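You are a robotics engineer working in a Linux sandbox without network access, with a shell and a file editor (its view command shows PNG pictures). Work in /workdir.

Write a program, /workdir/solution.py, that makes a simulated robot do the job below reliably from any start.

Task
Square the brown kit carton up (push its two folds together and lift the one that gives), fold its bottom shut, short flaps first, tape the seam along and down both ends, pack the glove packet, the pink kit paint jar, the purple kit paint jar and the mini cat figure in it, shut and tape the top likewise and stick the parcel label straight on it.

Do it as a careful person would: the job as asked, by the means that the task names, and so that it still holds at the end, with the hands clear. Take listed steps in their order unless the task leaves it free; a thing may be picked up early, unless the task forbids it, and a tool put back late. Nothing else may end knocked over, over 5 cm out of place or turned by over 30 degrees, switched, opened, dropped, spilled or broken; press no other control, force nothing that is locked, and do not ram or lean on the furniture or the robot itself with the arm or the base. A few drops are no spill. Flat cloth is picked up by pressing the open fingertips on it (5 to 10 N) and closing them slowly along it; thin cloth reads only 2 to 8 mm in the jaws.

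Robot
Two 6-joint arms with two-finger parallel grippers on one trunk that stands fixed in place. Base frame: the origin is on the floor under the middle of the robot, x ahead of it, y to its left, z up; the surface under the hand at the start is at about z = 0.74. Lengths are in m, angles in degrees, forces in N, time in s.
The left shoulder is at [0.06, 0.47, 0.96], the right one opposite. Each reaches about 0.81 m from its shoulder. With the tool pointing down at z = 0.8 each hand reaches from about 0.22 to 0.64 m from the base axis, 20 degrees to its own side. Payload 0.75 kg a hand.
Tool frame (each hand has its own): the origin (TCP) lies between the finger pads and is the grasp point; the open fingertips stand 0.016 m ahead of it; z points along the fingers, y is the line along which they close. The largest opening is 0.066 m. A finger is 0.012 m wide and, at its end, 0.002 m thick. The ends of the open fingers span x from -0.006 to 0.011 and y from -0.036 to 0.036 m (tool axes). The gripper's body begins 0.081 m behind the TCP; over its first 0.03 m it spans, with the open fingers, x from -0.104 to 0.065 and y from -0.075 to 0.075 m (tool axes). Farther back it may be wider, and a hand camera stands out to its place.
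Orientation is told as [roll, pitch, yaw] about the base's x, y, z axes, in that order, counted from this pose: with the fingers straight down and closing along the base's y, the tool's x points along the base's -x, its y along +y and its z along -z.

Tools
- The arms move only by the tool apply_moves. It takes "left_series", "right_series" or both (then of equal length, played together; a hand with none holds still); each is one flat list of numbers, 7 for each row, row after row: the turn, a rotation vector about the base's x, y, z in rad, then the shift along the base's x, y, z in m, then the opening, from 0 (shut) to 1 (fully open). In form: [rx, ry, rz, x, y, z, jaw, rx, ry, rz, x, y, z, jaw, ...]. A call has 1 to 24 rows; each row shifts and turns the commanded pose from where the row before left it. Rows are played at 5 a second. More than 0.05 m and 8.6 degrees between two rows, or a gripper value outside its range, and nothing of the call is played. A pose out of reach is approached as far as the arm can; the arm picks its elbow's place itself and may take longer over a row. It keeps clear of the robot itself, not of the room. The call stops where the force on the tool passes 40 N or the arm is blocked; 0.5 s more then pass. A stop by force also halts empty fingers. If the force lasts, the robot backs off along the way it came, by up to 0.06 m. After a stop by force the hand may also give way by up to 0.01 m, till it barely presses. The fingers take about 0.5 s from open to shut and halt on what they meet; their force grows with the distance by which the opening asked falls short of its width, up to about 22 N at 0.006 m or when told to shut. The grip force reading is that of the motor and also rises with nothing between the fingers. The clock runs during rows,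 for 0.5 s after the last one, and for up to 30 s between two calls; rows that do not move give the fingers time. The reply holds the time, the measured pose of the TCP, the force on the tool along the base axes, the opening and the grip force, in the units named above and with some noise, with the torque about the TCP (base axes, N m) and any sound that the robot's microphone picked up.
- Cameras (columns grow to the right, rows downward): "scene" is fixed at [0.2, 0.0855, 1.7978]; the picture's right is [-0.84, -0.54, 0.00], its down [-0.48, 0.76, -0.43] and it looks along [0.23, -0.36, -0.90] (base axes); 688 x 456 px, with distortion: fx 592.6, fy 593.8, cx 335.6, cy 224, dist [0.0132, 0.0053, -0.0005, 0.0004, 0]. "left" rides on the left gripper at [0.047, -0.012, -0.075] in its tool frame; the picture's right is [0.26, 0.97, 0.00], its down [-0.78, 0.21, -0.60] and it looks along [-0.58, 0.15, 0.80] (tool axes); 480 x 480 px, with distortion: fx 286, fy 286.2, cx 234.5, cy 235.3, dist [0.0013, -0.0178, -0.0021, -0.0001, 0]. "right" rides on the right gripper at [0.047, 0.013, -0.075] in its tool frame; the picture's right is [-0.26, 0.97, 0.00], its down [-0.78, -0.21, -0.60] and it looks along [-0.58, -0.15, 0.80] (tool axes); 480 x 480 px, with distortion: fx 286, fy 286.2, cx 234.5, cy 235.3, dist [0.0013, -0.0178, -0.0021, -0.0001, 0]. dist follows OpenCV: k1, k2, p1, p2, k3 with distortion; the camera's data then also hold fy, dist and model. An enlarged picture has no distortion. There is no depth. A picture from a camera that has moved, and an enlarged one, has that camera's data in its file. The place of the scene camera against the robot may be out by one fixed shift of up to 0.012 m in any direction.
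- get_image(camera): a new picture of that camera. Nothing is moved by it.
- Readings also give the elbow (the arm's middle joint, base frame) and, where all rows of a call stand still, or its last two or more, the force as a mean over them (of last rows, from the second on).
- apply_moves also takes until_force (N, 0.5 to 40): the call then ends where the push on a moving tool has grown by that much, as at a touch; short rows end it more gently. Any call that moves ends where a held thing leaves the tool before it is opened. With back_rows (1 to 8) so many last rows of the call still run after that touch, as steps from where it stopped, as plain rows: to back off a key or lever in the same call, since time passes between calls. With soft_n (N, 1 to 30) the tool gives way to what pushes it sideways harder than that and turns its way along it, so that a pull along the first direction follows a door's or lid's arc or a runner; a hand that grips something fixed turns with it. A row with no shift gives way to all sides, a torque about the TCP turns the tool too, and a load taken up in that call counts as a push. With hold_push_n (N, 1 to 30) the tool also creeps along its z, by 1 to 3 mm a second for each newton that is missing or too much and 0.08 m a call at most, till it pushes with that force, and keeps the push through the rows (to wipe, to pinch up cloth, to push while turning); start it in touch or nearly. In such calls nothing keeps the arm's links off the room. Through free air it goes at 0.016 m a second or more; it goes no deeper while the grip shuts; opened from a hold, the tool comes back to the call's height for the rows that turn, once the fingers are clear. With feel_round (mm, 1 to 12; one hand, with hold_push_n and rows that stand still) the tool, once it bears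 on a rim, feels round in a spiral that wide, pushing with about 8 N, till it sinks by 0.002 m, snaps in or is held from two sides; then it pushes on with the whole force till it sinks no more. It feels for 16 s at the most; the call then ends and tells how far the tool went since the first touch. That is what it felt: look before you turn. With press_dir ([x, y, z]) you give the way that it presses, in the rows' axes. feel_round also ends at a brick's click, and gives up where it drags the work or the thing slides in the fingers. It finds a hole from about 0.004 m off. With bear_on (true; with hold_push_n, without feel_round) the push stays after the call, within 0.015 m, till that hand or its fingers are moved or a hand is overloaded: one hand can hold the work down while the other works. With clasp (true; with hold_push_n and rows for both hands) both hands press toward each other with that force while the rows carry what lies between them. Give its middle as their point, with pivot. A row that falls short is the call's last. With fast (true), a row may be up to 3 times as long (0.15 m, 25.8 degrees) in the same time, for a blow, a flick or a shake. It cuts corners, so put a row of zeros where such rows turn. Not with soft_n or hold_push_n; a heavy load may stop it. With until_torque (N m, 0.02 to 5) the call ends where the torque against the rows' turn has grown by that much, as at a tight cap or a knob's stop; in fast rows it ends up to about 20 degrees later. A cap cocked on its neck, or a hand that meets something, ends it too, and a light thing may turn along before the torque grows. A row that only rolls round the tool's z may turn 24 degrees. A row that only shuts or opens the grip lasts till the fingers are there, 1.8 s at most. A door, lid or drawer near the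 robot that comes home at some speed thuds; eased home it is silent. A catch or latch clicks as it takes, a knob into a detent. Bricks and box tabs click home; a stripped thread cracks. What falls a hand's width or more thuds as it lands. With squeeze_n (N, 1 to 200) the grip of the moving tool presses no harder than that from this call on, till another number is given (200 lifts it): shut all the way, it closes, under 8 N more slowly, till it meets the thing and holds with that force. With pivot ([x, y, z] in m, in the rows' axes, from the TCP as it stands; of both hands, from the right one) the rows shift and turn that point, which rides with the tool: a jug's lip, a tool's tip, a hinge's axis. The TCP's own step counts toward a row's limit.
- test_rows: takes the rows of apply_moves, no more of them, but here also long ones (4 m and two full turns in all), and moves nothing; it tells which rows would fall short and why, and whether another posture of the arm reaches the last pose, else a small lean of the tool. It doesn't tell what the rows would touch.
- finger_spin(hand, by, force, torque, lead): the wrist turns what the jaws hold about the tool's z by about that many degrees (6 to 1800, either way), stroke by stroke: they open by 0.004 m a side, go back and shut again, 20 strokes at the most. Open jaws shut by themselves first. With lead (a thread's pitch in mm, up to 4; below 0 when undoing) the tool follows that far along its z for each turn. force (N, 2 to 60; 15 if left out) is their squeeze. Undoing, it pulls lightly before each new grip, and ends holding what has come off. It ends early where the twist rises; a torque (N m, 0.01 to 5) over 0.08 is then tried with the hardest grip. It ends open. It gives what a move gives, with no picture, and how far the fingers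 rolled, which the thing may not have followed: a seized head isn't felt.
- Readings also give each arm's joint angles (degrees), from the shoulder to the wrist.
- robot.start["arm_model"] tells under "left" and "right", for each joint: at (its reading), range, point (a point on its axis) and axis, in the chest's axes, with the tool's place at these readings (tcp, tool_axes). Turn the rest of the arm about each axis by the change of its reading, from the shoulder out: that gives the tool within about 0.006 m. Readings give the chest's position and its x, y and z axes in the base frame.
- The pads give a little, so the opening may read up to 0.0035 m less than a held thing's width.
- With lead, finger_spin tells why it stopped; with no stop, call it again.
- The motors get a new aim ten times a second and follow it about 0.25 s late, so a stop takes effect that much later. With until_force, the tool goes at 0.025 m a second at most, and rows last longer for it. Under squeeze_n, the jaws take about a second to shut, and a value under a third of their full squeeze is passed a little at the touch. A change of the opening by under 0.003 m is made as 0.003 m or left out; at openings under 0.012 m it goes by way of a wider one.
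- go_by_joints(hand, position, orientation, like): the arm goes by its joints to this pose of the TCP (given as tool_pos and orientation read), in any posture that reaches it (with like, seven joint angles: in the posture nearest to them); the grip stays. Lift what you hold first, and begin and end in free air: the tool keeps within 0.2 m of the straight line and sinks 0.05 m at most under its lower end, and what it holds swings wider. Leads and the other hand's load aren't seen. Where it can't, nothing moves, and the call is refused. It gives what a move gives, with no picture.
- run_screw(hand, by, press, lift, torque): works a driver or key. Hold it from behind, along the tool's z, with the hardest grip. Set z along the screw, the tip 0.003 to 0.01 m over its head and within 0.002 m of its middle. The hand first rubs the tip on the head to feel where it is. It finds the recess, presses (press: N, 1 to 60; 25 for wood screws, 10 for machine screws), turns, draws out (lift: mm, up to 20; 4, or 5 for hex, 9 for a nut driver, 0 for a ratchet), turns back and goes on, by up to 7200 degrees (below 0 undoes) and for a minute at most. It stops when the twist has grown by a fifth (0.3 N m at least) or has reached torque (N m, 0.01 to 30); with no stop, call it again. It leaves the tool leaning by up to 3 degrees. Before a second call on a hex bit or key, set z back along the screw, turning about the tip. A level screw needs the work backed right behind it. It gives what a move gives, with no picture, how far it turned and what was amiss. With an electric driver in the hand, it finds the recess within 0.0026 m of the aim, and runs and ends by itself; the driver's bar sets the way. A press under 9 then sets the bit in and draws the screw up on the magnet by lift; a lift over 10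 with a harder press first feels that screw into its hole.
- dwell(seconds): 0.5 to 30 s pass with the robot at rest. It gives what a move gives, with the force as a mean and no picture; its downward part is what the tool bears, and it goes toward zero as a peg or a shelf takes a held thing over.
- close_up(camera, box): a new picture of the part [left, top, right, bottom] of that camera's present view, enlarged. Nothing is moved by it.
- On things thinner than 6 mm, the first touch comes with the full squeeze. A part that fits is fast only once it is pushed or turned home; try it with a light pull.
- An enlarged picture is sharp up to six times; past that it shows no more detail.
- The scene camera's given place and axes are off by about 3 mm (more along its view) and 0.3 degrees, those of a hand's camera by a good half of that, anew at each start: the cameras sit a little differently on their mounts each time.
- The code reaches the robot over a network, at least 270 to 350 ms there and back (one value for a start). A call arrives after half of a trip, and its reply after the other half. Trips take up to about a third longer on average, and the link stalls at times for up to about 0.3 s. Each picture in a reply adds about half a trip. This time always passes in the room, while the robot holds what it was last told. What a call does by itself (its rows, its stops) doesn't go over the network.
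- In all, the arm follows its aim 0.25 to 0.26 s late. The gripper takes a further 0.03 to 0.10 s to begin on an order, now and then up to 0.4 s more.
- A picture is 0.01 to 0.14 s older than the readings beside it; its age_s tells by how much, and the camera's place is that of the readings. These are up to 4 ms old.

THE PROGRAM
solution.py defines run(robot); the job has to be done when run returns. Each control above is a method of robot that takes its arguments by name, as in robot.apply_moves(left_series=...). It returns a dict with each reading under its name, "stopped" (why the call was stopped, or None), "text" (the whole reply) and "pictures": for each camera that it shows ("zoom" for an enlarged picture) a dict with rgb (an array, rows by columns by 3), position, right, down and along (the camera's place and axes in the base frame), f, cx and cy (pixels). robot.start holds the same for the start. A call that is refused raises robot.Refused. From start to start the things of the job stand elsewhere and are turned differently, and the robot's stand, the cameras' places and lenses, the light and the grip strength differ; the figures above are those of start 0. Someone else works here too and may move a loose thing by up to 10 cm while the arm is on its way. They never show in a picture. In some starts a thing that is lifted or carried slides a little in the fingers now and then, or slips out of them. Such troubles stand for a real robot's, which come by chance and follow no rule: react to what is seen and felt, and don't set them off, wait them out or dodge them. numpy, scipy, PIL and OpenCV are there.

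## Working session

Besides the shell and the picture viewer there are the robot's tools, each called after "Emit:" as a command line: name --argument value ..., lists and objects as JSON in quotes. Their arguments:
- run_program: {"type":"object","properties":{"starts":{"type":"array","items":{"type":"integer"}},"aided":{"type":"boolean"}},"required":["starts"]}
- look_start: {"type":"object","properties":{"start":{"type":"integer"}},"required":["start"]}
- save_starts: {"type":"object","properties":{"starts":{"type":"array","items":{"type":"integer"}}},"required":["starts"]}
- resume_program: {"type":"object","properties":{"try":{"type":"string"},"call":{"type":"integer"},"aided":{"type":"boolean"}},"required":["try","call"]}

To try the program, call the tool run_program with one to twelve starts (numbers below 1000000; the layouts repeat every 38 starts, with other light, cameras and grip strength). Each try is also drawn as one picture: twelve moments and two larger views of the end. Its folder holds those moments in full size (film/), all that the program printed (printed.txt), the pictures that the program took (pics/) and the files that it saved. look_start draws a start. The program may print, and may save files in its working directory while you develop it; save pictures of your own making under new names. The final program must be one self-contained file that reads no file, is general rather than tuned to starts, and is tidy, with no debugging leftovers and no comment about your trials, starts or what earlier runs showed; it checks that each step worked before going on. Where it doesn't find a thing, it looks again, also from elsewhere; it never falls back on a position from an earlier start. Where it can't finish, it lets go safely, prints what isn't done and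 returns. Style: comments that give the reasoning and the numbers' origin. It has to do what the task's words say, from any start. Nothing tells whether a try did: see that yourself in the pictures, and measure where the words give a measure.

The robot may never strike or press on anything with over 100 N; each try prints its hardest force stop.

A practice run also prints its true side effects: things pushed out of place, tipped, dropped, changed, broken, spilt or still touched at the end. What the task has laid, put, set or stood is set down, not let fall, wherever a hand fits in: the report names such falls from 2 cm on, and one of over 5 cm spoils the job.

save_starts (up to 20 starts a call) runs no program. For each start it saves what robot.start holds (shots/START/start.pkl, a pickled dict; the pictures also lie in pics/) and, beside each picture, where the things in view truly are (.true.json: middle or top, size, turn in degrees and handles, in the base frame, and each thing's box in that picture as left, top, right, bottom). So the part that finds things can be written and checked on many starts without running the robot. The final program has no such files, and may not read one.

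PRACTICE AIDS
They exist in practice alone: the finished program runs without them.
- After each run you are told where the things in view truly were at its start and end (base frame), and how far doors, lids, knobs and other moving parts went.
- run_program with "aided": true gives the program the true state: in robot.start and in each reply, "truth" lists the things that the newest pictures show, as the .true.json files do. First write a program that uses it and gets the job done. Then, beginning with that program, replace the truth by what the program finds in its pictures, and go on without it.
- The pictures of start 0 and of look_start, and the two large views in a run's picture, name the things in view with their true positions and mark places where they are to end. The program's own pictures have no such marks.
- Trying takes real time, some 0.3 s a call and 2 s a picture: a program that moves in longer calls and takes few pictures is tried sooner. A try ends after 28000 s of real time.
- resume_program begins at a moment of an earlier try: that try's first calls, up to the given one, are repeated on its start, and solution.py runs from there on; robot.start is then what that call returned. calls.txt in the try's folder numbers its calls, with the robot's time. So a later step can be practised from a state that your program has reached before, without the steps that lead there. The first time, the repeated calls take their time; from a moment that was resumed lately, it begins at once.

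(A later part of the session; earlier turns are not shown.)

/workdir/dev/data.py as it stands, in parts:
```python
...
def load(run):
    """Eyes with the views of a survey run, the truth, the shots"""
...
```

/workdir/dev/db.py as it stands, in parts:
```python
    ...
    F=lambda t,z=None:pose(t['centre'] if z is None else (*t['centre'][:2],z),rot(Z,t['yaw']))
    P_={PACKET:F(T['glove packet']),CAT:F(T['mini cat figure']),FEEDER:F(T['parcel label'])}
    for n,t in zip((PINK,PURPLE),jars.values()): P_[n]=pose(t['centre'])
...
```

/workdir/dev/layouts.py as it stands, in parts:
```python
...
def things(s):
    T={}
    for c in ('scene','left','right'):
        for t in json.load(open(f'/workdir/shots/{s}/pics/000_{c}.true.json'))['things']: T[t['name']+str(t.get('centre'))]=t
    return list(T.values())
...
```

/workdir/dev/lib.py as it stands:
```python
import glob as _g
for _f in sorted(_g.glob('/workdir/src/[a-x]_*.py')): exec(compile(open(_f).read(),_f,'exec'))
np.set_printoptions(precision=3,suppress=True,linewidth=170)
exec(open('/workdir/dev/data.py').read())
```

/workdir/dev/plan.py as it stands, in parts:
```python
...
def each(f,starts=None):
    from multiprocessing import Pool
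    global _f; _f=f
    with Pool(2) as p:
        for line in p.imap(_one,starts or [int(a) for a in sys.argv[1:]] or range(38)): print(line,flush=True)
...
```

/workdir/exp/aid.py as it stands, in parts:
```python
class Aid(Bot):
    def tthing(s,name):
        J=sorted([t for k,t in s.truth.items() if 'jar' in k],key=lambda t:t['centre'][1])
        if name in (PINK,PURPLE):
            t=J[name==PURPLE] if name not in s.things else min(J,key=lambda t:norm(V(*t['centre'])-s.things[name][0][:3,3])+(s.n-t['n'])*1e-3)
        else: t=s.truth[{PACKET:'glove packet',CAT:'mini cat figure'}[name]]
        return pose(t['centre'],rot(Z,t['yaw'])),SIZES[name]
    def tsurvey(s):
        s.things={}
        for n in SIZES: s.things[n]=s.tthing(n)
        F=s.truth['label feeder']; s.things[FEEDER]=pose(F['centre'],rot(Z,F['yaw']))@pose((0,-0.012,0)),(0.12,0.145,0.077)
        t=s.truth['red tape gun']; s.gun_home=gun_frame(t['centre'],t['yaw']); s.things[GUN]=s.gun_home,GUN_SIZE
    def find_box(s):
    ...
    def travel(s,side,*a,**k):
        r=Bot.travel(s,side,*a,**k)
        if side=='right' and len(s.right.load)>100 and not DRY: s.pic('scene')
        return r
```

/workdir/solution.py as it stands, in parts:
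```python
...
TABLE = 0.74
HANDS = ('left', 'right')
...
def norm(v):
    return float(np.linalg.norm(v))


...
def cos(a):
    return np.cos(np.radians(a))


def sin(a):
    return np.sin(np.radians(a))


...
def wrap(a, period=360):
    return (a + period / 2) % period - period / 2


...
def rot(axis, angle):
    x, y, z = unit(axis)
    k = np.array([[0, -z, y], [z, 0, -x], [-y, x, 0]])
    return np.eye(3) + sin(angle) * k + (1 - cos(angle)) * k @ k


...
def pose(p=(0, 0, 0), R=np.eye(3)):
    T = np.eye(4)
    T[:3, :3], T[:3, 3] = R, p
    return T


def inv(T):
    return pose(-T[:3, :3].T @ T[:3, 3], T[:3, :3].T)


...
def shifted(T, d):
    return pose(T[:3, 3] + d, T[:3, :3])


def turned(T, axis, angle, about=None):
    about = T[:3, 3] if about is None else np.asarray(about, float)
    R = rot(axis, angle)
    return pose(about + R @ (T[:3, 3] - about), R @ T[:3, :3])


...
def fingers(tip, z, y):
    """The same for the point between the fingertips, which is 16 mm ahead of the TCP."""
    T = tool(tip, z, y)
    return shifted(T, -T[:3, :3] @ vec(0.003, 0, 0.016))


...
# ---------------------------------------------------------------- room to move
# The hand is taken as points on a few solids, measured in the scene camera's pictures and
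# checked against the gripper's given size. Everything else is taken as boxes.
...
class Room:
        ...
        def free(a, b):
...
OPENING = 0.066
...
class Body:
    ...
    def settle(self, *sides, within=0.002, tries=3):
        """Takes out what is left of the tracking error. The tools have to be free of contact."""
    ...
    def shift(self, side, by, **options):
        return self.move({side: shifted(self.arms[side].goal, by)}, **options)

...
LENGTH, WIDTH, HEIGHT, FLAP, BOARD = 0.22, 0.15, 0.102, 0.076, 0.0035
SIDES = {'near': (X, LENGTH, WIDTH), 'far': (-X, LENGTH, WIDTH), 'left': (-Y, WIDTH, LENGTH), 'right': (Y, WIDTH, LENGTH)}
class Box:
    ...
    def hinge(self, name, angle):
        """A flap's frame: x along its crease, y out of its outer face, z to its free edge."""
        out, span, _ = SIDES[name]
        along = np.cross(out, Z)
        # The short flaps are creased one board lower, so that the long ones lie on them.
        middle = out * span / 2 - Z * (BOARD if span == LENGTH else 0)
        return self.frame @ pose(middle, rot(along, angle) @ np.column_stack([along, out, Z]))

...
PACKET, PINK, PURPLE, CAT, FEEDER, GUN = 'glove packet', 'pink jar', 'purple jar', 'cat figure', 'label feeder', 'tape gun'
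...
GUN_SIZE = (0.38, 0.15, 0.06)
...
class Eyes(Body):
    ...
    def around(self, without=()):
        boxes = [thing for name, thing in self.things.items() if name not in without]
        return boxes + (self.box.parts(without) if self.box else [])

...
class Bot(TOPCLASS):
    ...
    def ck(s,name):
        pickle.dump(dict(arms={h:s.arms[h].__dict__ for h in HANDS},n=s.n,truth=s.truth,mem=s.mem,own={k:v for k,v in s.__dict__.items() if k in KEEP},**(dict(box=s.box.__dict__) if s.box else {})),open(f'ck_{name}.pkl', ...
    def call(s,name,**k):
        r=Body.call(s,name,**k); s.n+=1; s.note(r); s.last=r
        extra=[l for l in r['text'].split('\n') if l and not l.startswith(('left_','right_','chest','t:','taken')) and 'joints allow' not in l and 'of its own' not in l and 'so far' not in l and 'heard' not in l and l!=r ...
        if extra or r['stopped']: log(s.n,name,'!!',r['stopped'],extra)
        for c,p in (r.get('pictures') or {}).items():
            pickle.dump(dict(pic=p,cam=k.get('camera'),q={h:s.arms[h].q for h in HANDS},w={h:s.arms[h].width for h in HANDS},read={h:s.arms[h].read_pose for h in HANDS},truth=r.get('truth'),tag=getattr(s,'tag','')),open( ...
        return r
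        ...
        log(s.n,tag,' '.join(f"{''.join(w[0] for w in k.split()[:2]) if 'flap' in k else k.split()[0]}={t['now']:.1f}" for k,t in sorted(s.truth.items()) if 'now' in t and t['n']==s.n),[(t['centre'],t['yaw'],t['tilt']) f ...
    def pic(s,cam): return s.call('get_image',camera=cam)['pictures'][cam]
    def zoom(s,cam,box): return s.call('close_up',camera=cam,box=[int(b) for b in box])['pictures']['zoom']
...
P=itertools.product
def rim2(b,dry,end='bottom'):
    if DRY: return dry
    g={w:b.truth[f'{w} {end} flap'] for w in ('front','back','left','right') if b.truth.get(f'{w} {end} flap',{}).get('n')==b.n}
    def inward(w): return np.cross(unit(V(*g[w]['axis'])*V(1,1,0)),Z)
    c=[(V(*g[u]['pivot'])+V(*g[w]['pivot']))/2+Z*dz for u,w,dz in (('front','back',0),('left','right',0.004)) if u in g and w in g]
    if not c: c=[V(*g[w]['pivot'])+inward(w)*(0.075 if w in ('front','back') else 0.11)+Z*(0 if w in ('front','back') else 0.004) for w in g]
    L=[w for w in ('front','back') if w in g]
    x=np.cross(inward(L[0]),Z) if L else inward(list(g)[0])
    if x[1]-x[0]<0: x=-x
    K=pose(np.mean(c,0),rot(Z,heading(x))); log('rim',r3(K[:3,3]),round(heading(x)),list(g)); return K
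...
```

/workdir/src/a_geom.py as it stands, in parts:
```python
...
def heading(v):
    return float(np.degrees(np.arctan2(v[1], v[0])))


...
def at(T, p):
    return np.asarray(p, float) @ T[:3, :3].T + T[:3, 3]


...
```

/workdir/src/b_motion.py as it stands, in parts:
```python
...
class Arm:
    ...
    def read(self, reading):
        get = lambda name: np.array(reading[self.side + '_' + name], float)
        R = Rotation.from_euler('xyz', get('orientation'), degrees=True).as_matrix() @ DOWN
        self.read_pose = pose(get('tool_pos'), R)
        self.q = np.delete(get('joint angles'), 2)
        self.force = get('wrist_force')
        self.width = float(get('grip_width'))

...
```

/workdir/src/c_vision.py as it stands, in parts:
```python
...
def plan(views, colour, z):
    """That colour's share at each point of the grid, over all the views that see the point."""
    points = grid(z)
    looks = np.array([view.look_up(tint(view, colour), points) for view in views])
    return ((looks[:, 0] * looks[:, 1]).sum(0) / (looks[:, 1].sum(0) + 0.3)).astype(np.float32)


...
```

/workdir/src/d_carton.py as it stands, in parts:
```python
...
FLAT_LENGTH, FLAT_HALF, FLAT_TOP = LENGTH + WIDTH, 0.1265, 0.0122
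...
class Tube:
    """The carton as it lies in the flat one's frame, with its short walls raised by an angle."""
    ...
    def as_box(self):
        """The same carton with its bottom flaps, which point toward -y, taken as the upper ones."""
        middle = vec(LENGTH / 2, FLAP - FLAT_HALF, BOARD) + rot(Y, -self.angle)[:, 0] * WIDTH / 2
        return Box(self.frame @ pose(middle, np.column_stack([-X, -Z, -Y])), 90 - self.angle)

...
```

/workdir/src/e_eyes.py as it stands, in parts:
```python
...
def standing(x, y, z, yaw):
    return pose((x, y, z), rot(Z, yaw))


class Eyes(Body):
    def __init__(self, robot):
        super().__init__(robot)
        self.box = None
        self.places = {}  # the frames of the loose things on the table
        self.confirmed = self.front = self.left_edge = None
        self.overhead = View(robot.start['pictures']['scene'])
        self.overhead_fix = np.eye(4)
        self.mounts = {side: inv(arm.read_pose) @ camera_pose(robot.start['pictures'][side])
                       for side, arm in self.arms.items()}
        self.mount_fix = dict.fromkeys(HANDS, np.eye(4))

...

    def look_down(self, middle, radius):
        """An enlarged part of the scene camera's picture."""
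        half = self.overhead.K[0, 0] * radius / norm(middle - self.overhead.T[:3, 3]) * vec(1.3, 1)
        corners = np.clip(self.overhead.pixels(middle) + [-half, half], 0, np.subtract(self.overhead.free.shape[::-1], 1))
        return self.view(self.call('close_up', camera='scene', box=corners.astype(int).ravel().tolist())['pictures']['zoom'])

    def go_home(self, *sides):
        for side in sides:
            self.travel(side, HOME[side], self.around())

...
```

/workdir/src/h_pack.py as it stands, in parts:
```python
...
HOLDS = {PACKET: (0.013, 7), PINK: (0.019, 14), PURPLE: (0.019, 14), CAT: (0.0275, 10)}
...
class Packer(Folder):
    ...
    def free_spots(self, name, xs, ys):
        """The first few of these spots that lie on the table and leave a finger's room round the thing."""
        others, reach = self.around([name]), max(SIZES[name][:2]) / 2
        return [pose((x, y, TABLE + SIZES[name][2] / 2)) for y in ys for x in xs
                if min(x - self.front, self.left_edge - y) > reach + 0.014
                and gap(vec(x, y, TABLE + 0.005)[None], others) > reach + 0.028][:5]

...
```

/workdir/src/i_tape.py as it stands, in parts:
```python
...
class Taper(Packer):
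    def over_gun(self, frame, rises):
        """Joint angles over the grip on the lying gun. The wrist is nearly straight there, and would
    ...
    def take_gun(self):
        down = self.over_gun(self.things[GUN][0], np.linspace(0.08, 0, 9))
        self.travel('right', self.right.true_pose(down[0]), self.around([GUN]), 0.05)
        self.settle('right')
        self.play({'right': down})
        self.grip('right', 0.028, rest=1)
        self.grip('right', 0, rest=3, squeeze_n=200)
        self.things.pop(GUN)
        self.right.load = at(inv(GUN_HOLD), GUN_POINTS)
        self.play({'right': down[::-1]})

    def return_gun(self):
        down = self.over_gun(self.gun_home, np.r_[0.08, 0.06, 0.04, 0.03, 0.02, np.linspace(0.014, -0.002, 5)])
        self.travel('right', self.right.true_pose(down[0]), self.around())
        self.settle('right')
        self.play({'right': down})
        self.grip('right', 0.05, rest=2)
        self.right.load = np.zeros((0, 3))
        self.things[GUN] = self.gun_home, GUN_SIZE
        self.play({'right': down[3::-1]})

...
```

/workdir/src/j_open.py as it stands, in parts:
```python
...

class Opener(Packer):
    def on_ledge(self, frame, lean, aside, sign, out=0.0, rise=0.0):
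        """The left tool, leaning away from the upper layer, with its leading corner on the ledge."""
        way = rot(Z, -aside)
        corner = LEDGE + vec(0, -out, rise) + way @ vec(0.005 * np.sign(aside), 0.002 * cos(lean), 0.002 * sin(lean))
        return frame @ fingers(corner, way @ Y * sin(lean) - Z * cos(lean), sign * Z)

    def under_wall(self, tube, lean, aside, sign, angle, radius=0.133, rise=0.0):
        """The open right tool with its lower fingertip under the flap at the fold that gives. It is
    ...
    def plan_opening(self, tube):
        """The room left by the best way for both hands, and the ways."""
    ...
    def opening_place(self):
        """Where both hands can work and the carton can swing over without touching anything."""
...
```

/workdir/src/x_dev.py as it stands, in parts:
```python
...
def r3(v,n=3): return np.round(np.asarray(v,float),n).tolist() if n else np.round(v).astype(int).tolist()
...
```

View /workdir/start0/pics/000_scene.png

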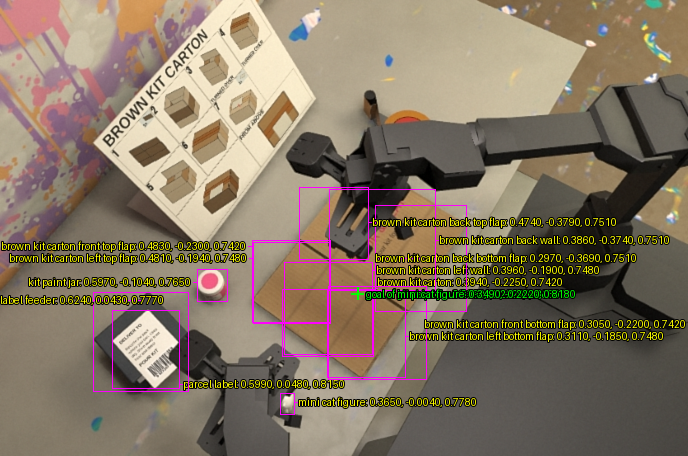

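```bash
cd /workdir
cat > /tmp/p2.py <<'EOF'
exec(open('/workdir/dev/plan.py').read())
def f(b):
    K=b.box.frame; t0=time.time(); G=b.opening_place()
    for n in list(HOLDS): b.places.pop(n)
    G=b.opening_place()
    c=lambda K:at(K,(0.185,0,0))[:2]
    return f"front {b.front} mid {r3(c(K),2)} yaw {heading(K[:3,0]):.0f} -> mid {r3(c(G),2)} yaw {heading(G[:3,0]):.0f} d {r3(c(G)-c(K),2)} room {b.plan_opening(Tube(G))} feeder {r3(b.places[FEEDER][:2,3],2)} here {b.plan_opening(b.box)[0]:.3f}"
each(f)
EOF
OMP_NUM_THREADS=1 timeout 550 python3 /tmp/p2.py | cut -c1-230
```

```text
0  front 0.25 mid [0.39, -0.3] yaw -93 -> mid [0.43, -0.28] yaw -108 d [0.04, 0.02] room (0.012, (44, 40, -1), (36, 15, 1)) feeder [0.6, 0.05] here -1.000 [0 calls 0 rows 0s]
1  front 0.272 mid [0.46, -0.31] yaw -112 -> mid [0.47, -0.24] yaw -115 d [0.0, 0.06] room (0.012, (38, 40, -1), (36, 15, 1)) feeder [0.48, 0.2] here -1.000 [0 calls 0 rows 1s]
2  front 0.25 mid [0.47, -0.21] yaw -67 -> mid [0.5, -0.19] yaw -87 d [0.03, 0.02] room (0.012, (38, 40, -1), (36, 15, 1)) feeder [0.65, 0.19] here -1.000 [0 calls 0 rows 1s]
3  front 0.25 mid [0.45, -0.32] yaw -85 -> mid [0.51, -0.13] yaw -80 d [0.06, 0.19] room (0.012, (38, 40, 1), (36, 15, 1)) feeder [0.52, -0.01] here -1.000 [0 calls 0 rows 1s]
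4  front 0.224 mid [0.43, -0.24] yaw -118 -> mid [0.44, -0.24] yaw -115 d [0.01, 0.0] room (0.012, (38, 40, -1), (36, 15, 1)) feeder [0.48, 0.24] here -1.000 [0 calls 0 rows 1s]
5  front 0.25 mid [0.42, -0.23] yaw -90 -> mid [0.48, -0.22] yaw -94 d [0.05, 0.01] room (0.012, (38, 40, -1), (36, 15, 1)) feeder [0.6, 0.13] here -1.000 [0 calls 0 rows 0s]
6  front 0.25 mid [0.37, -0.09] yaw -108 -> mid [0.43, -0.23] yaw -108 d [0.06, -0.15] room (0.012, (38, 40, -1), (36, 15, 1)) feeder [0.6, 0.17] here -1.000 [0 calls 0 rows 0s]
7  front 0.25 mid [0.43, -0.32] yaw -78 -> mid [0.43, -0.26] yaw -108 d [-0.0, 0.06] room (0.012, (38, 40, -1), (36, 15, 1)) feeder [0.62, 0.07] here -1.000 [0 calls 0 rows 1s]
8  front 0.276 mid [0.45, -0.33] yaw -78 -> mid [0.45, -0.28] yaw -108 d [0.01, 0.05] room (0.012, (44, 40, -1), (36, 15, 1)) feeder [0.58, 0.08] here -1.000 [0 calls 0 rows 0s]
9  front 0.25 mid [0.42, -0.24] yaw -105 -> mid [0.43, -0.23] yaw -108 d [0.01, 0.0] room (0.012, (38, 40, -1), (36, 15, 1)) feeder [0.56, 0.13] here -1.000 [0 calls 0 rows 0s]
10  front 0.25 mid [0.43, -0.22] yaw -110 -> mid [0.43, -0.23] yaw -108 d [0.0, -0.01] room (0.012, (38, 40, -1), (36, 15, 1)) feeder [0.58, 0.15] here 0.012 [0 calls 0 rows 0s]
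11  front 0.25 mid [0.37, -0.27] yaw -88 -> mid [0.48, -0.23] yaw -94 d [0.1, 0.03] room (0.012, (44, 40, -1), (36, 15, 1)) feeder [0.57, 0.13] here -1.000 [0 calls 0 rows 0s]
12  front 0.268 mid [0.43, -0.23] yaw -103 -> mid [0.45, -0.23] yaw -101 d [0.02, -0.01] room (0.012, (38, 40, -1), (36, 15, 1)) feeder [0.61, 0.11] here 0.002 [0 calls 0 rows 0s]
13  front 0.25 mid [0.42, -0.22] yaw -112 -> mid [0.43, -0.23] yaw -108 d [0.01, -0.01] room (0.012, (38, 40, -1), (36, 15, 1)) feeder [0.56, 0.2] here 0.010 [0 calls 0 rows 0s]
14  front 0.25 mid [0.47, -0.28] yaw -90 -> mid [0.45, -0.25] yaw -101 d [-0.02, 0.03] room (0.012, (38, 40, -1), (36, 15, 1)) feeder [0.59, 0.1] here -1.000 [0 calls 0 rows 0s]
15  front 0.272 mid [0.43, -0.35] yaw -100 -> mid [0.45, -0.26] yaw -108 d [0.02, 0.09] room (0.012, (38, 40, -1), (36, 15, 1)) feeder [0.6, 0.08] here -1.000 [0 calls 0 rows 0s]
16  front 0.18 mid [0.35, -0.2] yaw -118 -> mid [0.49, -0.17] yaw -94 d [0.14, 0.02] room (np.float64(0.009963238362671017), (38, 40, -1), (36, 15, 1)) feeder [0.41, 0.19] here -1.000 [0 calls 0 rows 1s]
17  front 0.25 mid [0.42, -0.27] yaw -78 -> mid [0.43, -0.29] yaw -108 d [0.01, -0.02] room (0.012, (44, 40, -1), (36, 15, 1)) feeder [0.53, 0.05] here -1.000 [0 calls 0 rows 0s]
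18  front 0.25 mid [0.49, -0.28] yaw -78 -> mid [0.48, -0.22] yaw -94 d [-0.01, 0.06] room (0.012, (38, 40, -1), (36, 15, 1)) feeder [0.57, 0.14] here -1.000 [0 calls 0 rows 1s]
19  front 0.25 mid [0.47, -0.28] yaw -90 -> mid [0.45, -0.25] yaw -101 d [-0.02, 0.03] room (0.012, (38, 40, -1), (36, 15, 1)) feeder [0.59, 0.1] here -1.000 [0 calls 0 rows 0s]
20  front 0.25 mid [0.45, -0.22] yaw -104 -> mid [0.45, -0.22] yaw -101 d [0.01, 0.0] room (0.012, (38, 40, -1), (36, 15, 1)) feeder [0.63, 0.15] here 0.012 [0 calls 0 rows 0s]
21  front 0.224 mid [0.51, -0.25] yaw -61 -> mid [0.44, -0.24] yaw -115 d [-0.07, 0.01] room (0.012, (38, 40, -1), (36, 15, 1)) feeder [0.59, 0.1] here -1.000 [0 calls 0 rows 1s]
22  front 0.25 mid [0.46, -0.2] yaw -65 -> mid [0.5, -0.2] yaw -87 d [0.04, -0.0] room (0.012, (38, 40, -1), (36, 15, 1)) feeder [0.61, 0.17] here -1.000 [0 calls 0 rows 1s]
23  front 0.25 mid [0.41, -0.27] yaw -91 -> mid [0.43, -0.28] yaw -108 d [0.02, -0.0] room (0.012, (44, 40, -1), (36, 15, 1)) feeder [0.6, 0.06] here -1.000 [0 calls 0 rows 0s]
24  front 0.272 mid [0.43, -0.34] yaw -112 -> mid [0.45, -0.28] yaw -108 d [0.03, 0.07] room (0.012, (44, 40, -1), (36, 15, 1)) feeder [0.58, 0.07] here -1.000 [0 calls 0 rows 0s]
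25  front 0.25 mid [0.39, -0.14] yaw -89 -> mid [0.5, -0.19] yaw -87 d [0.1, -0.05] room (0.012, (38, 40, -1), (36, 15, 1)) feeder [0.55, 0.25] here -1.000 [0 calls 0 rows 0s]
26  front 0.25 mid [0.44, -0.28] yaw -93 -> mid [0.48, -0.22] yaw -94 d [0.03, 0.06] room (0.012, (38, 40, -1), (36, 15, 1)) feeder [0.54, 0.14] here -1.000 [0 calls 0 rows 0s]
27  front 0.25 mid [0.42, -0.33] yaw -90 -> mid [0.43, -0.29] yaw -108 d [0.01, 0.04] room (0.012, (44, 40, -1), (36, 15, 1)) feeder [0.54, 0.04] here -1.000 [0 calls 0 rows 0s]
28  front 0.25 mid [0.43, -0.17] yaw -55 -> mid [0.5, -0.19] yaw -87 d [0.07, -0.02] room (0.012, (38, 40, -1), (36, 15, 1)) feeder [0.51, 0.19] here -1.000 [0 calls 0 rows 1s]
29  front 0.224 mid [0.46, -0.3] yaw -58 -> mid [0.43, -0.25] yaw -108 d [-0.03, 0.05] room (np.float64(0.009963238362671017), (38, 40, -1), (36, 15, 1)) feeder [0.43, 0.12] here -1.000 [0 calls 0 rows 2s]
30  front 0.228 mid [0.42, -0.37] yaw -104 -> mid [0.43, -0.29] yaw -108 d [0.01, 0.08] room (0.012, (44, 40, -1), (36, 15, 1)) feeder [0.47, 0.01] here -1.000 [0 calls 0 rows 3s]
31  front 0.25 mid [0.42, -0.35] yaw -61 -> mid [0.48, -0.23] yaw -94 d [0.05, 0.11] room (0.012, (44, 40, -1), (36, 15, 1)) feeder [0.43, 0.13] here -1.000 [0 calls 0 rows 1s]
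32  front 0.224 mid [0.55, -0.37] yaw -72 -> mid [0.45, -0.25] yaw -101 d [-0.1, 0.12] room (0.012, (38, 40, -1), (36, 15, 1)) feeder [0.55, 0.1] here -1.000 [0 calls 0 rows 2s]
33  front 0.25 mid [0.37, -0.31] yaw -91 -> mid [0.43, -0.29] yaw -108 d [0.06, 0.02] room (0.012, (44, 40, -1), (36, 15, 1)) feeder [0.54, 0.04] here -1.000 [0 calls 0 rows 0s]
34  front 0.25 mid [0.34, -0.2] yaw -85 -> mid [0.5, -0.19] yaw -87 d [0.15, 0.02] room (0.012, (38, 40, -1), (36, 15, 1)) feeder [0.58, 0.22] here -1.000 [0 calls 0 rows 1s]
35  front 0.272 mid [0.47, -0.18] yaw -90 -> mid [0.48, -0.19] yaw -94 d [0.0, -0.01] room (np.float64(0.011222562683955566), (38, 40, -1), (36, 15, 1)) feeder [0.59, 0.2] here 0.005 [0 calls 0 rows 2s]
36  front 0.25 mid [0.41, -0.2] yaw -95 -> mid [0.48, -0.22] yaw -94 d [0.06, -0.02] room (0.012, (38, 40, -1), (36, 15, 1)) feeder [0.65, 0.14] here -1.000 [0 calls 0 rows 0s]
37  front 0.25 mid [0.45, -0.32] yaw -56 -> mid [0.45, -0.23] yaw -101 d [0.01, 0.09] room (0.012, (38, 40, -1), (36, 15, 1)) feeder [0.59, 0.12] here -1.000 [0 calls 0 rows 1s]
```

```bash
cd /workdir && ls runs | tr '\n' ' ' && python3 - <<'EOF'
import pickle,glob
f=sorted(glob.glob('/workdir/runs/055*/shot_*.pkl'))[-1]
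for t in pickle.load(open(f,'rb'))['truth']:
    if 'carton' in t['name']: print({k:v for k,v in t.items() if k not in('box','size','foot_top_z')})
EOF
du -sh runs; df -h /workdir | tail -1
```

```text
002_start1 004_start4 005_start4 006_start4 007_start4 008_start4 009_start4 010_start4 011_start4 012_start35 013_start30 013_start31 013_start32 014_start30 014_start32 015_start35 016_start35 017_start35 018_start35 019_start35 020_start35 021_start35 022_start35 023_start35 024_start35 025_start35 026_start35 027_start35 028_start35 029_start35 030_start35 031_start35 032_start35 033_start35 034_start35 035_start35 036_start35 037_start35 038_start35 039_start35 040_start35 041_start35 042_start35 043_start35 044_start35 045_start35 046_start35 047_start35 048_start35 049_start35 050_start35 051_start35 052_start35 053_start35 054_start35 055_start35 056_start35 057_start35 058_start35 059_start35 060_start35 061_start35 062_start35 063_start35 064_start35 065_start35 066_start35 067_start35 068_start35 069_start35 070_start35 071_start35 072_start35 073_start35 074_start35 075_start35 076_start35 077_start35 078_start35 079_start1 079_start12 079_start15 079_start16 079_start21 079_start24 079_start29 079_start30 079_start32 079_start35 079_start4 079_start8 {'name': 'brown kit carton', 'centre': [0.363, -0.163, 0.866], 'yaw': -27.0, 'tilt': 90}
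{'name': 'brown kit carton inside', 'top': [0.399, -0.095, 0.911], 'yaw': -27.0}
{'name': 'brown kit carton back bottom flap', 'centre': [0.423, -0.056, 0.94], 'handles': [[0.444, -0.093, 0.958]], 'moves': 'turns', 'axis': [0.89, -0.46, 0.0], 'pivot': [0.437, -0.029, 0.917], 'now': 52.9, 'shut_open': [90.0, 0.0]}
{'name': 'brown kit carton front bottom flap', 'centre': [0.377, -0.136, 0.94], 'handles': [[0.357, -0.099, 0.958]], 'moves': 'turns', 'axis': [-0.89, 0.46, 0.0], 'pivot': [0.363, -0.163, 0.917], 'now': 52.8, 'shut_open': [90.0, 0.0]}
{'name': 'brown kit carton left bottom flap', 'centre': [0.334, -0.063, 0.915], 'handles': [[0.372, -0.056, 0.915]], 'moves': 'turns', 'axis': [0.48, 0.88, 0.0], 'pivot': [0.301, -0.044, 0.913], 'now': 88.1, 'shut_open': [90.0, 0.0]}
{'name': 'brown kit carton right bottom flap', 'centre': [0.466, -0.129, 0.909], 'handles': [[0.429, -0.136, 0.905]], 'moves': 'turns', 'axis': [-0.48, -0.88, 0.0], 'pivot': [0.499, -0.148, 0.913], 'now': 96.8, 'shut_open': [90.0, 0.0]}
{'name': 'brown kit carton back wall', 'centre': [0.437, -0.029, 0.866], 'moves': 'turns', 'axis': [0.0, 0.0, 1.0], 'pivot': [0.534, -0.081, 0.866], 'now': 91.3, 'shut_open': [90.0, 0.0]}
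{'name': 'brown kit carton left wall', 'centre': [0.301, -0.044, 0.866], 'moves': 'turns', 'axis': [0.0, 0.0, 1.0], 'pivot': [0.338, 0.02, 0.866], 'now': 88.7, 'shut_open': [90.0, 0.0]}
{'name': 'brown kit carton right wall', 'centre': [0.5, -0.147, 0.866], 'moves': 'turns', 'axis': [0.0, 0.0, 1.0], 'pivot': [0.462, -0.212, 0.866], 'now': 88.7, 'shut_open': [90.0, 0.0]}
{'name': 'brown kit carton back top flap', 'centre': [0.437, -0.029, 0.778], 'handles': [[0.436, -0.03, 0.748]], 'moves': 'turns', 'axis': [-0.89, 0.46, 0.0], 'pivot': [0.437, -0.029, 0.816], 'now': 1.2, 'shut_open': [90.0, 0.0]}
{'name': 'brown kit carton front top flap', 'centre': [0.364, -0.163, 0.778], 'handles': [[0.364, -0.162, 0.748]], 'moves': 'turns', 'axis': [0.89, -0.46, 0.0], 'pivot': [0.363, -0.163, 0.816], 'now': 1.5, 'shut_open': [90.0, 0.0]}
1.1G	runs
/dev/vda        252G  2.8G   79G   4% /
```

```bash
cd /workdir && mkdir -p old && cp src/x_dev.py exp/aid.py dev/mk.py old/ && rm exp/aid.py && cat > src/x_dev.py <<'EOF'
import pickle,warnings,base64,itertools,zlib,sys,traceback
TOPCLASS=[c for c in list(globals().values()) if isinstance(c,type) and issubclass(c,Body)][-1]
warnings.simplefilter('ignore')
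V=vec; P=itertools.product
def r3(v,n=3): return np.round(np.asarray(v,float),n).tolist() if n else np.round(v).astype(int).tolist()
def mm(v): return r3(np.asarray(v)*1e3,0)
def log(*a):
    with open('log.txt','a') as f: print(*a,file=f)
def freeze(o):
    n=type(o).__name__
    if n=='View': return ('@',n,dict(K=o.K,given=o.given,T=o.T,free=np.ones(o.free.shape,np.uint8),side=None))
    if n in ('Arm','Tube','Box'): return ('@',n,freeze(o.__dict__))
    return {k:freeze(v) for k,v in o.items()} if isinstance(o,dict) else o
def thaw(o):
    if isinstance(o,tuple) and len(o)==3 and isinstance(o[0],str) and o[0]=='@':
        n=object.__new__(globals()[o[1]]); n.__dict__.update(thaw(o[2])); return n
    return {k:thaw(v) for k,v in o.items()} if isinstance(o,dict) else o
def true_tube(T):
    """T: name -> truth entry. The flat frame (6 dof) and the angle."""
    g=lambda k:T.get('brown kit carton '+k); W=[g(w+' wall')['now'] if w!='back' else 180-g('back wall')['now'] for w in ('left','right','back') if g(w+' wall')]
    if not W: return None
    a=np.mean(W); u=V(cos(a),0,sin(a)); n=V(-sin(a),0,cos(a)); M={'front':V(0.11,0,BOARD),'back':V(0.11,0,BOARD)+0.15*u,'left':V(0,0,BOARD)+0.075*u,'right':V(0.22,0,BOARD)+0.075*u}
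    O={'back':Z,'left':n,'right':-n}; A=[];B=[]
    for w,p in M.items():
        h=0.051 if w in ('front','back') else 0.047
        for end,s in (('top',1),('bottom',-1)):
            t=g(f'{w} {end} flap')
            if t: A.append(p+s*h*Y); B.append(t['pivot'])
        t=g(w+' wall')
        if t: A.append(p+O[w]*BOARD/2); B.append(t['centre'])
    if 'brown kit carton' in T: A.append(M['front']-Z*BOARD/2); B.append(T['brown kit carton']['centre'])
    if len(A)<4: return None
    A,B=np.array(A),np.array(B); R=Rotation.align_vectors(B-B.mean(0),A-A.mean(0))[0].as_matrix()
    return Tube(pose(B.mean(0)-R@A.mean(0),R),a)
def true_box(T,like,gauge):
    t=true_tube(T)
    if t is None: return None
    t.frame=gauge@t.frame
    if isinstance(like,Tube): return t
    b=t.as_box(); end='bottom'
    if b.frame[2,2]<0: b.frame=b.frame@pose((0,0,-HEIGHT),rot(Y,180)); b.skew=-b.skew; end='top'
    if b.frame[:3,0]@like.frame[:3,0]<0: b.frame=b.frame@pose(R=rot(Z,180))
    b.flaps=dict(like.flaps); b.seen=[]
    for w in ('front','back','left','right'):
        f=T.get(f'brown kit carton {w} {end} flap')
        if f: k=min(SIDES,key=lambda k:norm(b.hinge(k,0)[:3,3]-at(gauge,f['pivot']))); b.flaps[k]=f['now']; b.seen.append(k)
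    return b
def show(b):
    if b is None: return 'none'
    K=b.frame; s=f"{mm(K[:3,3])} h{heading(K[:3,0]):.1f}"+(f" tilt{np.degrees(np.arccos(min(K[2,2],1))):.0f}" if K[2,2]<0.9995 else '')
    return s+(f" a{b.angle:.1f}" if isinstance(b,Tube) else f" sk{b.skew:.1f} "+' '.join(f"{k[0]}{v:.0f}{'' if k in getattr(b,'seen',SIDES) else '?'}" for k,v in b.flaps.items()))
class Bot(TOPCLASS):
    cheat=True; verbose=False
    def __init__(s,robot,states=()):
        st=[x for x in states if abs(x['t']-robot.start['t'])<0.02] or ([min(states,key=lambda x:np.abs(x['arms']['left'][2]['q']-np.delete(robot.start['left_joint angles'],2)).sum())] if states and robot.start['t']>0 else [])
        if st:
            s.__dict__.update(thaw(st[0])); s.robot=robot; s.left,s.right=s.arms['left'],s.arms['right']; log('resumed',s.n,s.done)
        else:
            s.n=0; s.t=0; s.truth={}; s.now={}; s.gauge=np.eye(4); s.done=[]; s.tag=''; TOPCLASS.__init__(s,robot); s.note(robot.start)
    def ck(s,name):
        pickle.dump(freeze({k:v for k,v in s.__dict__.items() if k not in ('robot','left','right','last')}),open(f'ck_{name}.pkl','wb')); log('CK',name,s.n,f't={s.t:.0f}')
    def note(s,r):
        if r.get('truth') and r.get('pictures'):
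            s.now={}
            for t in r['truth']: s.now[t['name']+('2' if t['name'] in s.now else '')]=t
            s.truth.update(s.now)
        elif r.get('truth'):
            s.now={}
            for t in r['truth']: s.now[t['name']+('2' if t['name'] in s.now else '')]=t
    def call(s,name,**k):
        r=TOPCLASS.call(s,name,**k); s.n+=1; s.t=r.get('t',s.t); s.note(r); s.last=r
        extra=[l for l in r['text'].split('\n') if l and not l.startswith(('left_','right_','chest','t:','taken')) and 'joints allow' not in l and 'of its own' not in l and 'so far' not in l and ('heard' not in l or 'thud' in l) and l!=r['stopped']]
        if extra or r['stopped']: log(s.n,name,'!!',r['stopped'],extra,s.where())
        for c,p in (r.get('pictures') or {}).items():
            p=dict(p,rgb=cv2.imencode('.png',np.asarray(p['rgb'],np.uint8))[1])
            pickle.dump(dict(pic=p,cam=k.get('camera'),state=freeze({k:v for k,v in s.__dict__.items() if k in ('arms','box','places','gauge','front','left_edge','overhead_fix','mounts','mount_fix')}),truth=r.get('truth'),tag=s.where()),open(f'shot_{s.n:04d}.pkl','wb'))
        return r
    def where(s):
        return '>'.join(f.name for f in traceback.extract_stack() if hasattr(TOPCLASS,f.name) and f.name not in ('call','play','move','swing','look','look_down'))
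    def tb(s): return true_box(s.now,s.box,s.gauge)
    def say(s,tag='',hands=HANDS):
        log(s.n,tag,*[f"{h[0].upper()}{mm(s.arms[h].lag)}w{s.arms[h].width*1e3:.1f}" for h in hands],show(s.tb()))
    def rate(s,*a,**k): s.found=TOPCLASS.rate(s,*a,**k); return s.found
    def best(s,side,make,*a,**k):
        o=TOPCLASS.best(s,side,make,*a,**k)
        if s.verbose or s.found[0]<0.006: log(s.n,'best',s.where(),side,[x if np.ndim(x)==0 else r3(x) for x in o],mm(s.found[0]))
        return o
    def trace(s,*a,**k):
        s.tr=True; r=TOPCLASS.trace(s,*a,**k); s.tr=False; return r
    def move(s,*a,**k):
        r=TOPCLASS.move(s,*a,**k)
        if getattr(s,'tr',0) and s.verbose: s.say()
        return r
    def survey(s):
        TOPCLASS.survey(s); s.call('get_image',camera='scene'); t=true_tube(s.now)
        if t: s.gauge=s.box.frame@inv(standing(*t.frame[:2,3],TABLE,heading(t.frame[:3,0])))
        log('flat',show(s.box),'gauge',mm(at(s.gauge,(0.4,-0.1,TABLE))-V(0.4,-0.1,TABLE)),f'{heading(s.gauge[:3,0]):.1f} edges {s.front:.3f} {s.left_edge:.3f}',*[f'{n[:4]}{s.off(n)}' for n in s.places if n!=LEAFLET])
    def true_place(s,name,like=None):
        like=s.places[name] if like is None else like
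        key={PACKET:'glove packet',CAT:'mini cat figure',FEEDER:'parcel label',GUN:'red tape gun'}.get(name,'jar')
        L=[s.gauge@pose(t['centre'],rot(Z,t['yaw']))@pose((0.0365,0.009,0) if name==GUN else (0,0,0)) for k,t in s.now.items() if key in k and 'centre' in t]
        return min(L,key=lambda K:norm((K-like)[:3,3])) if L else None
    def off(s,name):
        K=s.true_place(name)
        return '?' if K is None else mm((s.places[name]-K)[:2,3])+([] if 'jar' in name else [round(wrap(heading(s.places[name][:3,0])-heading(K[:3,0]),180))])
    def check_place(s,side,name):
        r=TOPCLASS.check_place(s,side,name); log(s.n,'check',name[:4],None if r is None else 'ok',s.off(name)); return r
    def find_again(s,name):
        TOPCLASS.find_again(s,name); log(s.n,'AGAIN',name,mm(s.places[name][:3,3]),s.off(name))
    def carry(s,side,name,plan):
        r=TOPCLASS.carry(s,side,name,plan); log(s.n,'carry',side,name[:4],r,mm(plan[2][:3,3]),'lean',round(np.degrees(np.arccos(min(1,-plan[0][2,2]))))); return r
    def find_box(s,*a,**k):
        if not s.cheat: r=TOPCLASS.find_box(s,*a,**k); log(s.n,s.where(),'saw',show(s.box),'| true',show(s.tb())); return r
        K=s.box.frame; s.look_down(at(K,(0.15,0,0.03)) if isinstance(s.box,Tube) else K[:3,3],0.27); t=s.tb(); log(s.n,s.where(),show(t),'| thought',show(s.box))
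        if t: t.frame=standing(*t.frame[:2,3],K[2,3],heading(t.frame[:3,0])); t.__dict__.pop('seen',0); s.box=t
    def inbox(s):
        log(s.n,'in box',[(k[:5],mm(at(inv(s.box.frame)@s.gauge,V(*t['centre']))),round(wrap(t['yaw']-heading(s.box.frame[:3,0]),180)),t['tilt']) for k,t in s.now.items() if ('jar' in k or 'cat' in k or 'glove' in k) and 'centre' in t])
    def steps(s,*names):
        for n in names:
            if n in s.done: continue
            try: getattr(s,n)()
            except Exception as e: log('TROUBLE' if isinstance(e,Trouble) else 'ERROR',n,repr(e),'>'.join(f'{f.name}' for f in traceback.extract_tb(e.__traceback__)[1:]),'' if isinstance(e,Trouble) else traceback.extract_tb(e.__traceback__)[-1].line); s.call('get_image',camera='scene'); return False
            s.done.append(n); s.ck(n)
        return True
EOF
cat > dev/mk.py <<'EOF'
"""mk.py exp/file.py [run_dir ckname]...: builds solution.py from src/[a-w]*.py + the dev helpers + an experiment"""
import sys,pickle,base64,glob,zlib
src=''.join(open(f).read() for f in sorted(glob.glob('src/[a-x]_*.py'))); S=[]
for run,ck in zip(sys.argv[2::2],sys.argv[3::2]):
    for d in sorted(glob.glob(f'runs/{run}')+glob.glob(f'runs/{run}_*')):
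        for f in glob.glob(f'{d}/ck_{ck}.pkl'):
            S.append(pickle.load(open(f,'rb'))); print('resume',d,'call',S[-1]['n'])
src+=f'STATES=pickle.loads(zlib.decompress(base64.b64decode({base64.b64encode(zlib.compress(pickle.dumps(S)))!r})))\n'
open('solution.py','w').write(src+open(sys.argv[1]).read())
EOF
cat > dev/logs.sh <<'EOF'
#!/bin/bash
# logs.sh [run prefix] [lines]
r=${1:-$(ls runs | sort | tail -1 | cut -d_ -f1)}
for d in $(ls -d runs/${r}* | sort -V); do echo "== $d"; tail -${2:-60} $d/log.txt | cut -c1-${W:-220}; done
EOF
chmod +x dev/logs.sh
python3 - <<'EOF'
import re
p='/workdir/src/i_tape.py'; s=open(p).read()
s=s.replace("self.over_gun(self.things[GUN][0], np","self.over_gun(self.places[GUN], np").replace("self.things.pop(GUN)","self.gun_home = self.places.pop(GUN)").replace("self.things[GUN] = self.gun_home, GUN_SIZE","self.places[GUN] = self.gun_home")
s=s.rstrip('\n')+'\n\n\n'
open(p,'w').write(s)
p='/workdir/src/j_open.py'; s=open(p).read()
s=s.replace("class Opener(Packer)","class Opener(Taper)").rstrip('\n')+'\n\n\n'
open(p,'w').write(s)
EOF
cat > exp/f1.py <<'EOF'
def run(robot):
    b=Bot(robot,STATES)
    if not b.steps('survey','clear_table'): return
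    b.go_home(*HANDS); b.find_box(); b.ck('clear')
    K=b.box.frame
    def place(K,lean,turn,rise): return K@fingers((0.2,-0.02,FLAT_TOP+rise),rot(Z,turn)@rot(Y,lean)@-Z,rot(Z,turn)@Y)
    K1=shifted(K,V(0.0,0.04,0)); mid=at(K1,(0.2,-0.02,0)); sg=np.sign(-95-heading(K[:3,0])); K2=turned(K1,Z,sg*25,mid)
    way=b.best('right',lambda *w:[place(k,*w,0.03) for k in (K,K2)],P((0,),range(0,360,30)),b.around(Tube.names),OPENING)
    b.travel('right',place(K,*way,0.03),b.around(),OPENING); b.settle('right'); b.move({'right':place(K,*way,0.006)}); b.settle('right')
    b.move({'right':place(K,*way,-0.008)},speed=0.04); b.say('pressed'); b.ck('pressed')
    b.move({'right':place(K1,*way,-0.008)},speed=0.04); b.say('slid')
    b.move({'right':place(K2,*way,-0.008)},speed=0.04,turn=15); b.say('twisted')
    b.shift('right',0.06*Z); b.go_home('right'); b.box.frame=K2; b.find_box()
EOF
python3 dev/mk.py exp/f1.py && python3 -c "import solution"
```

```text
(no output)
```

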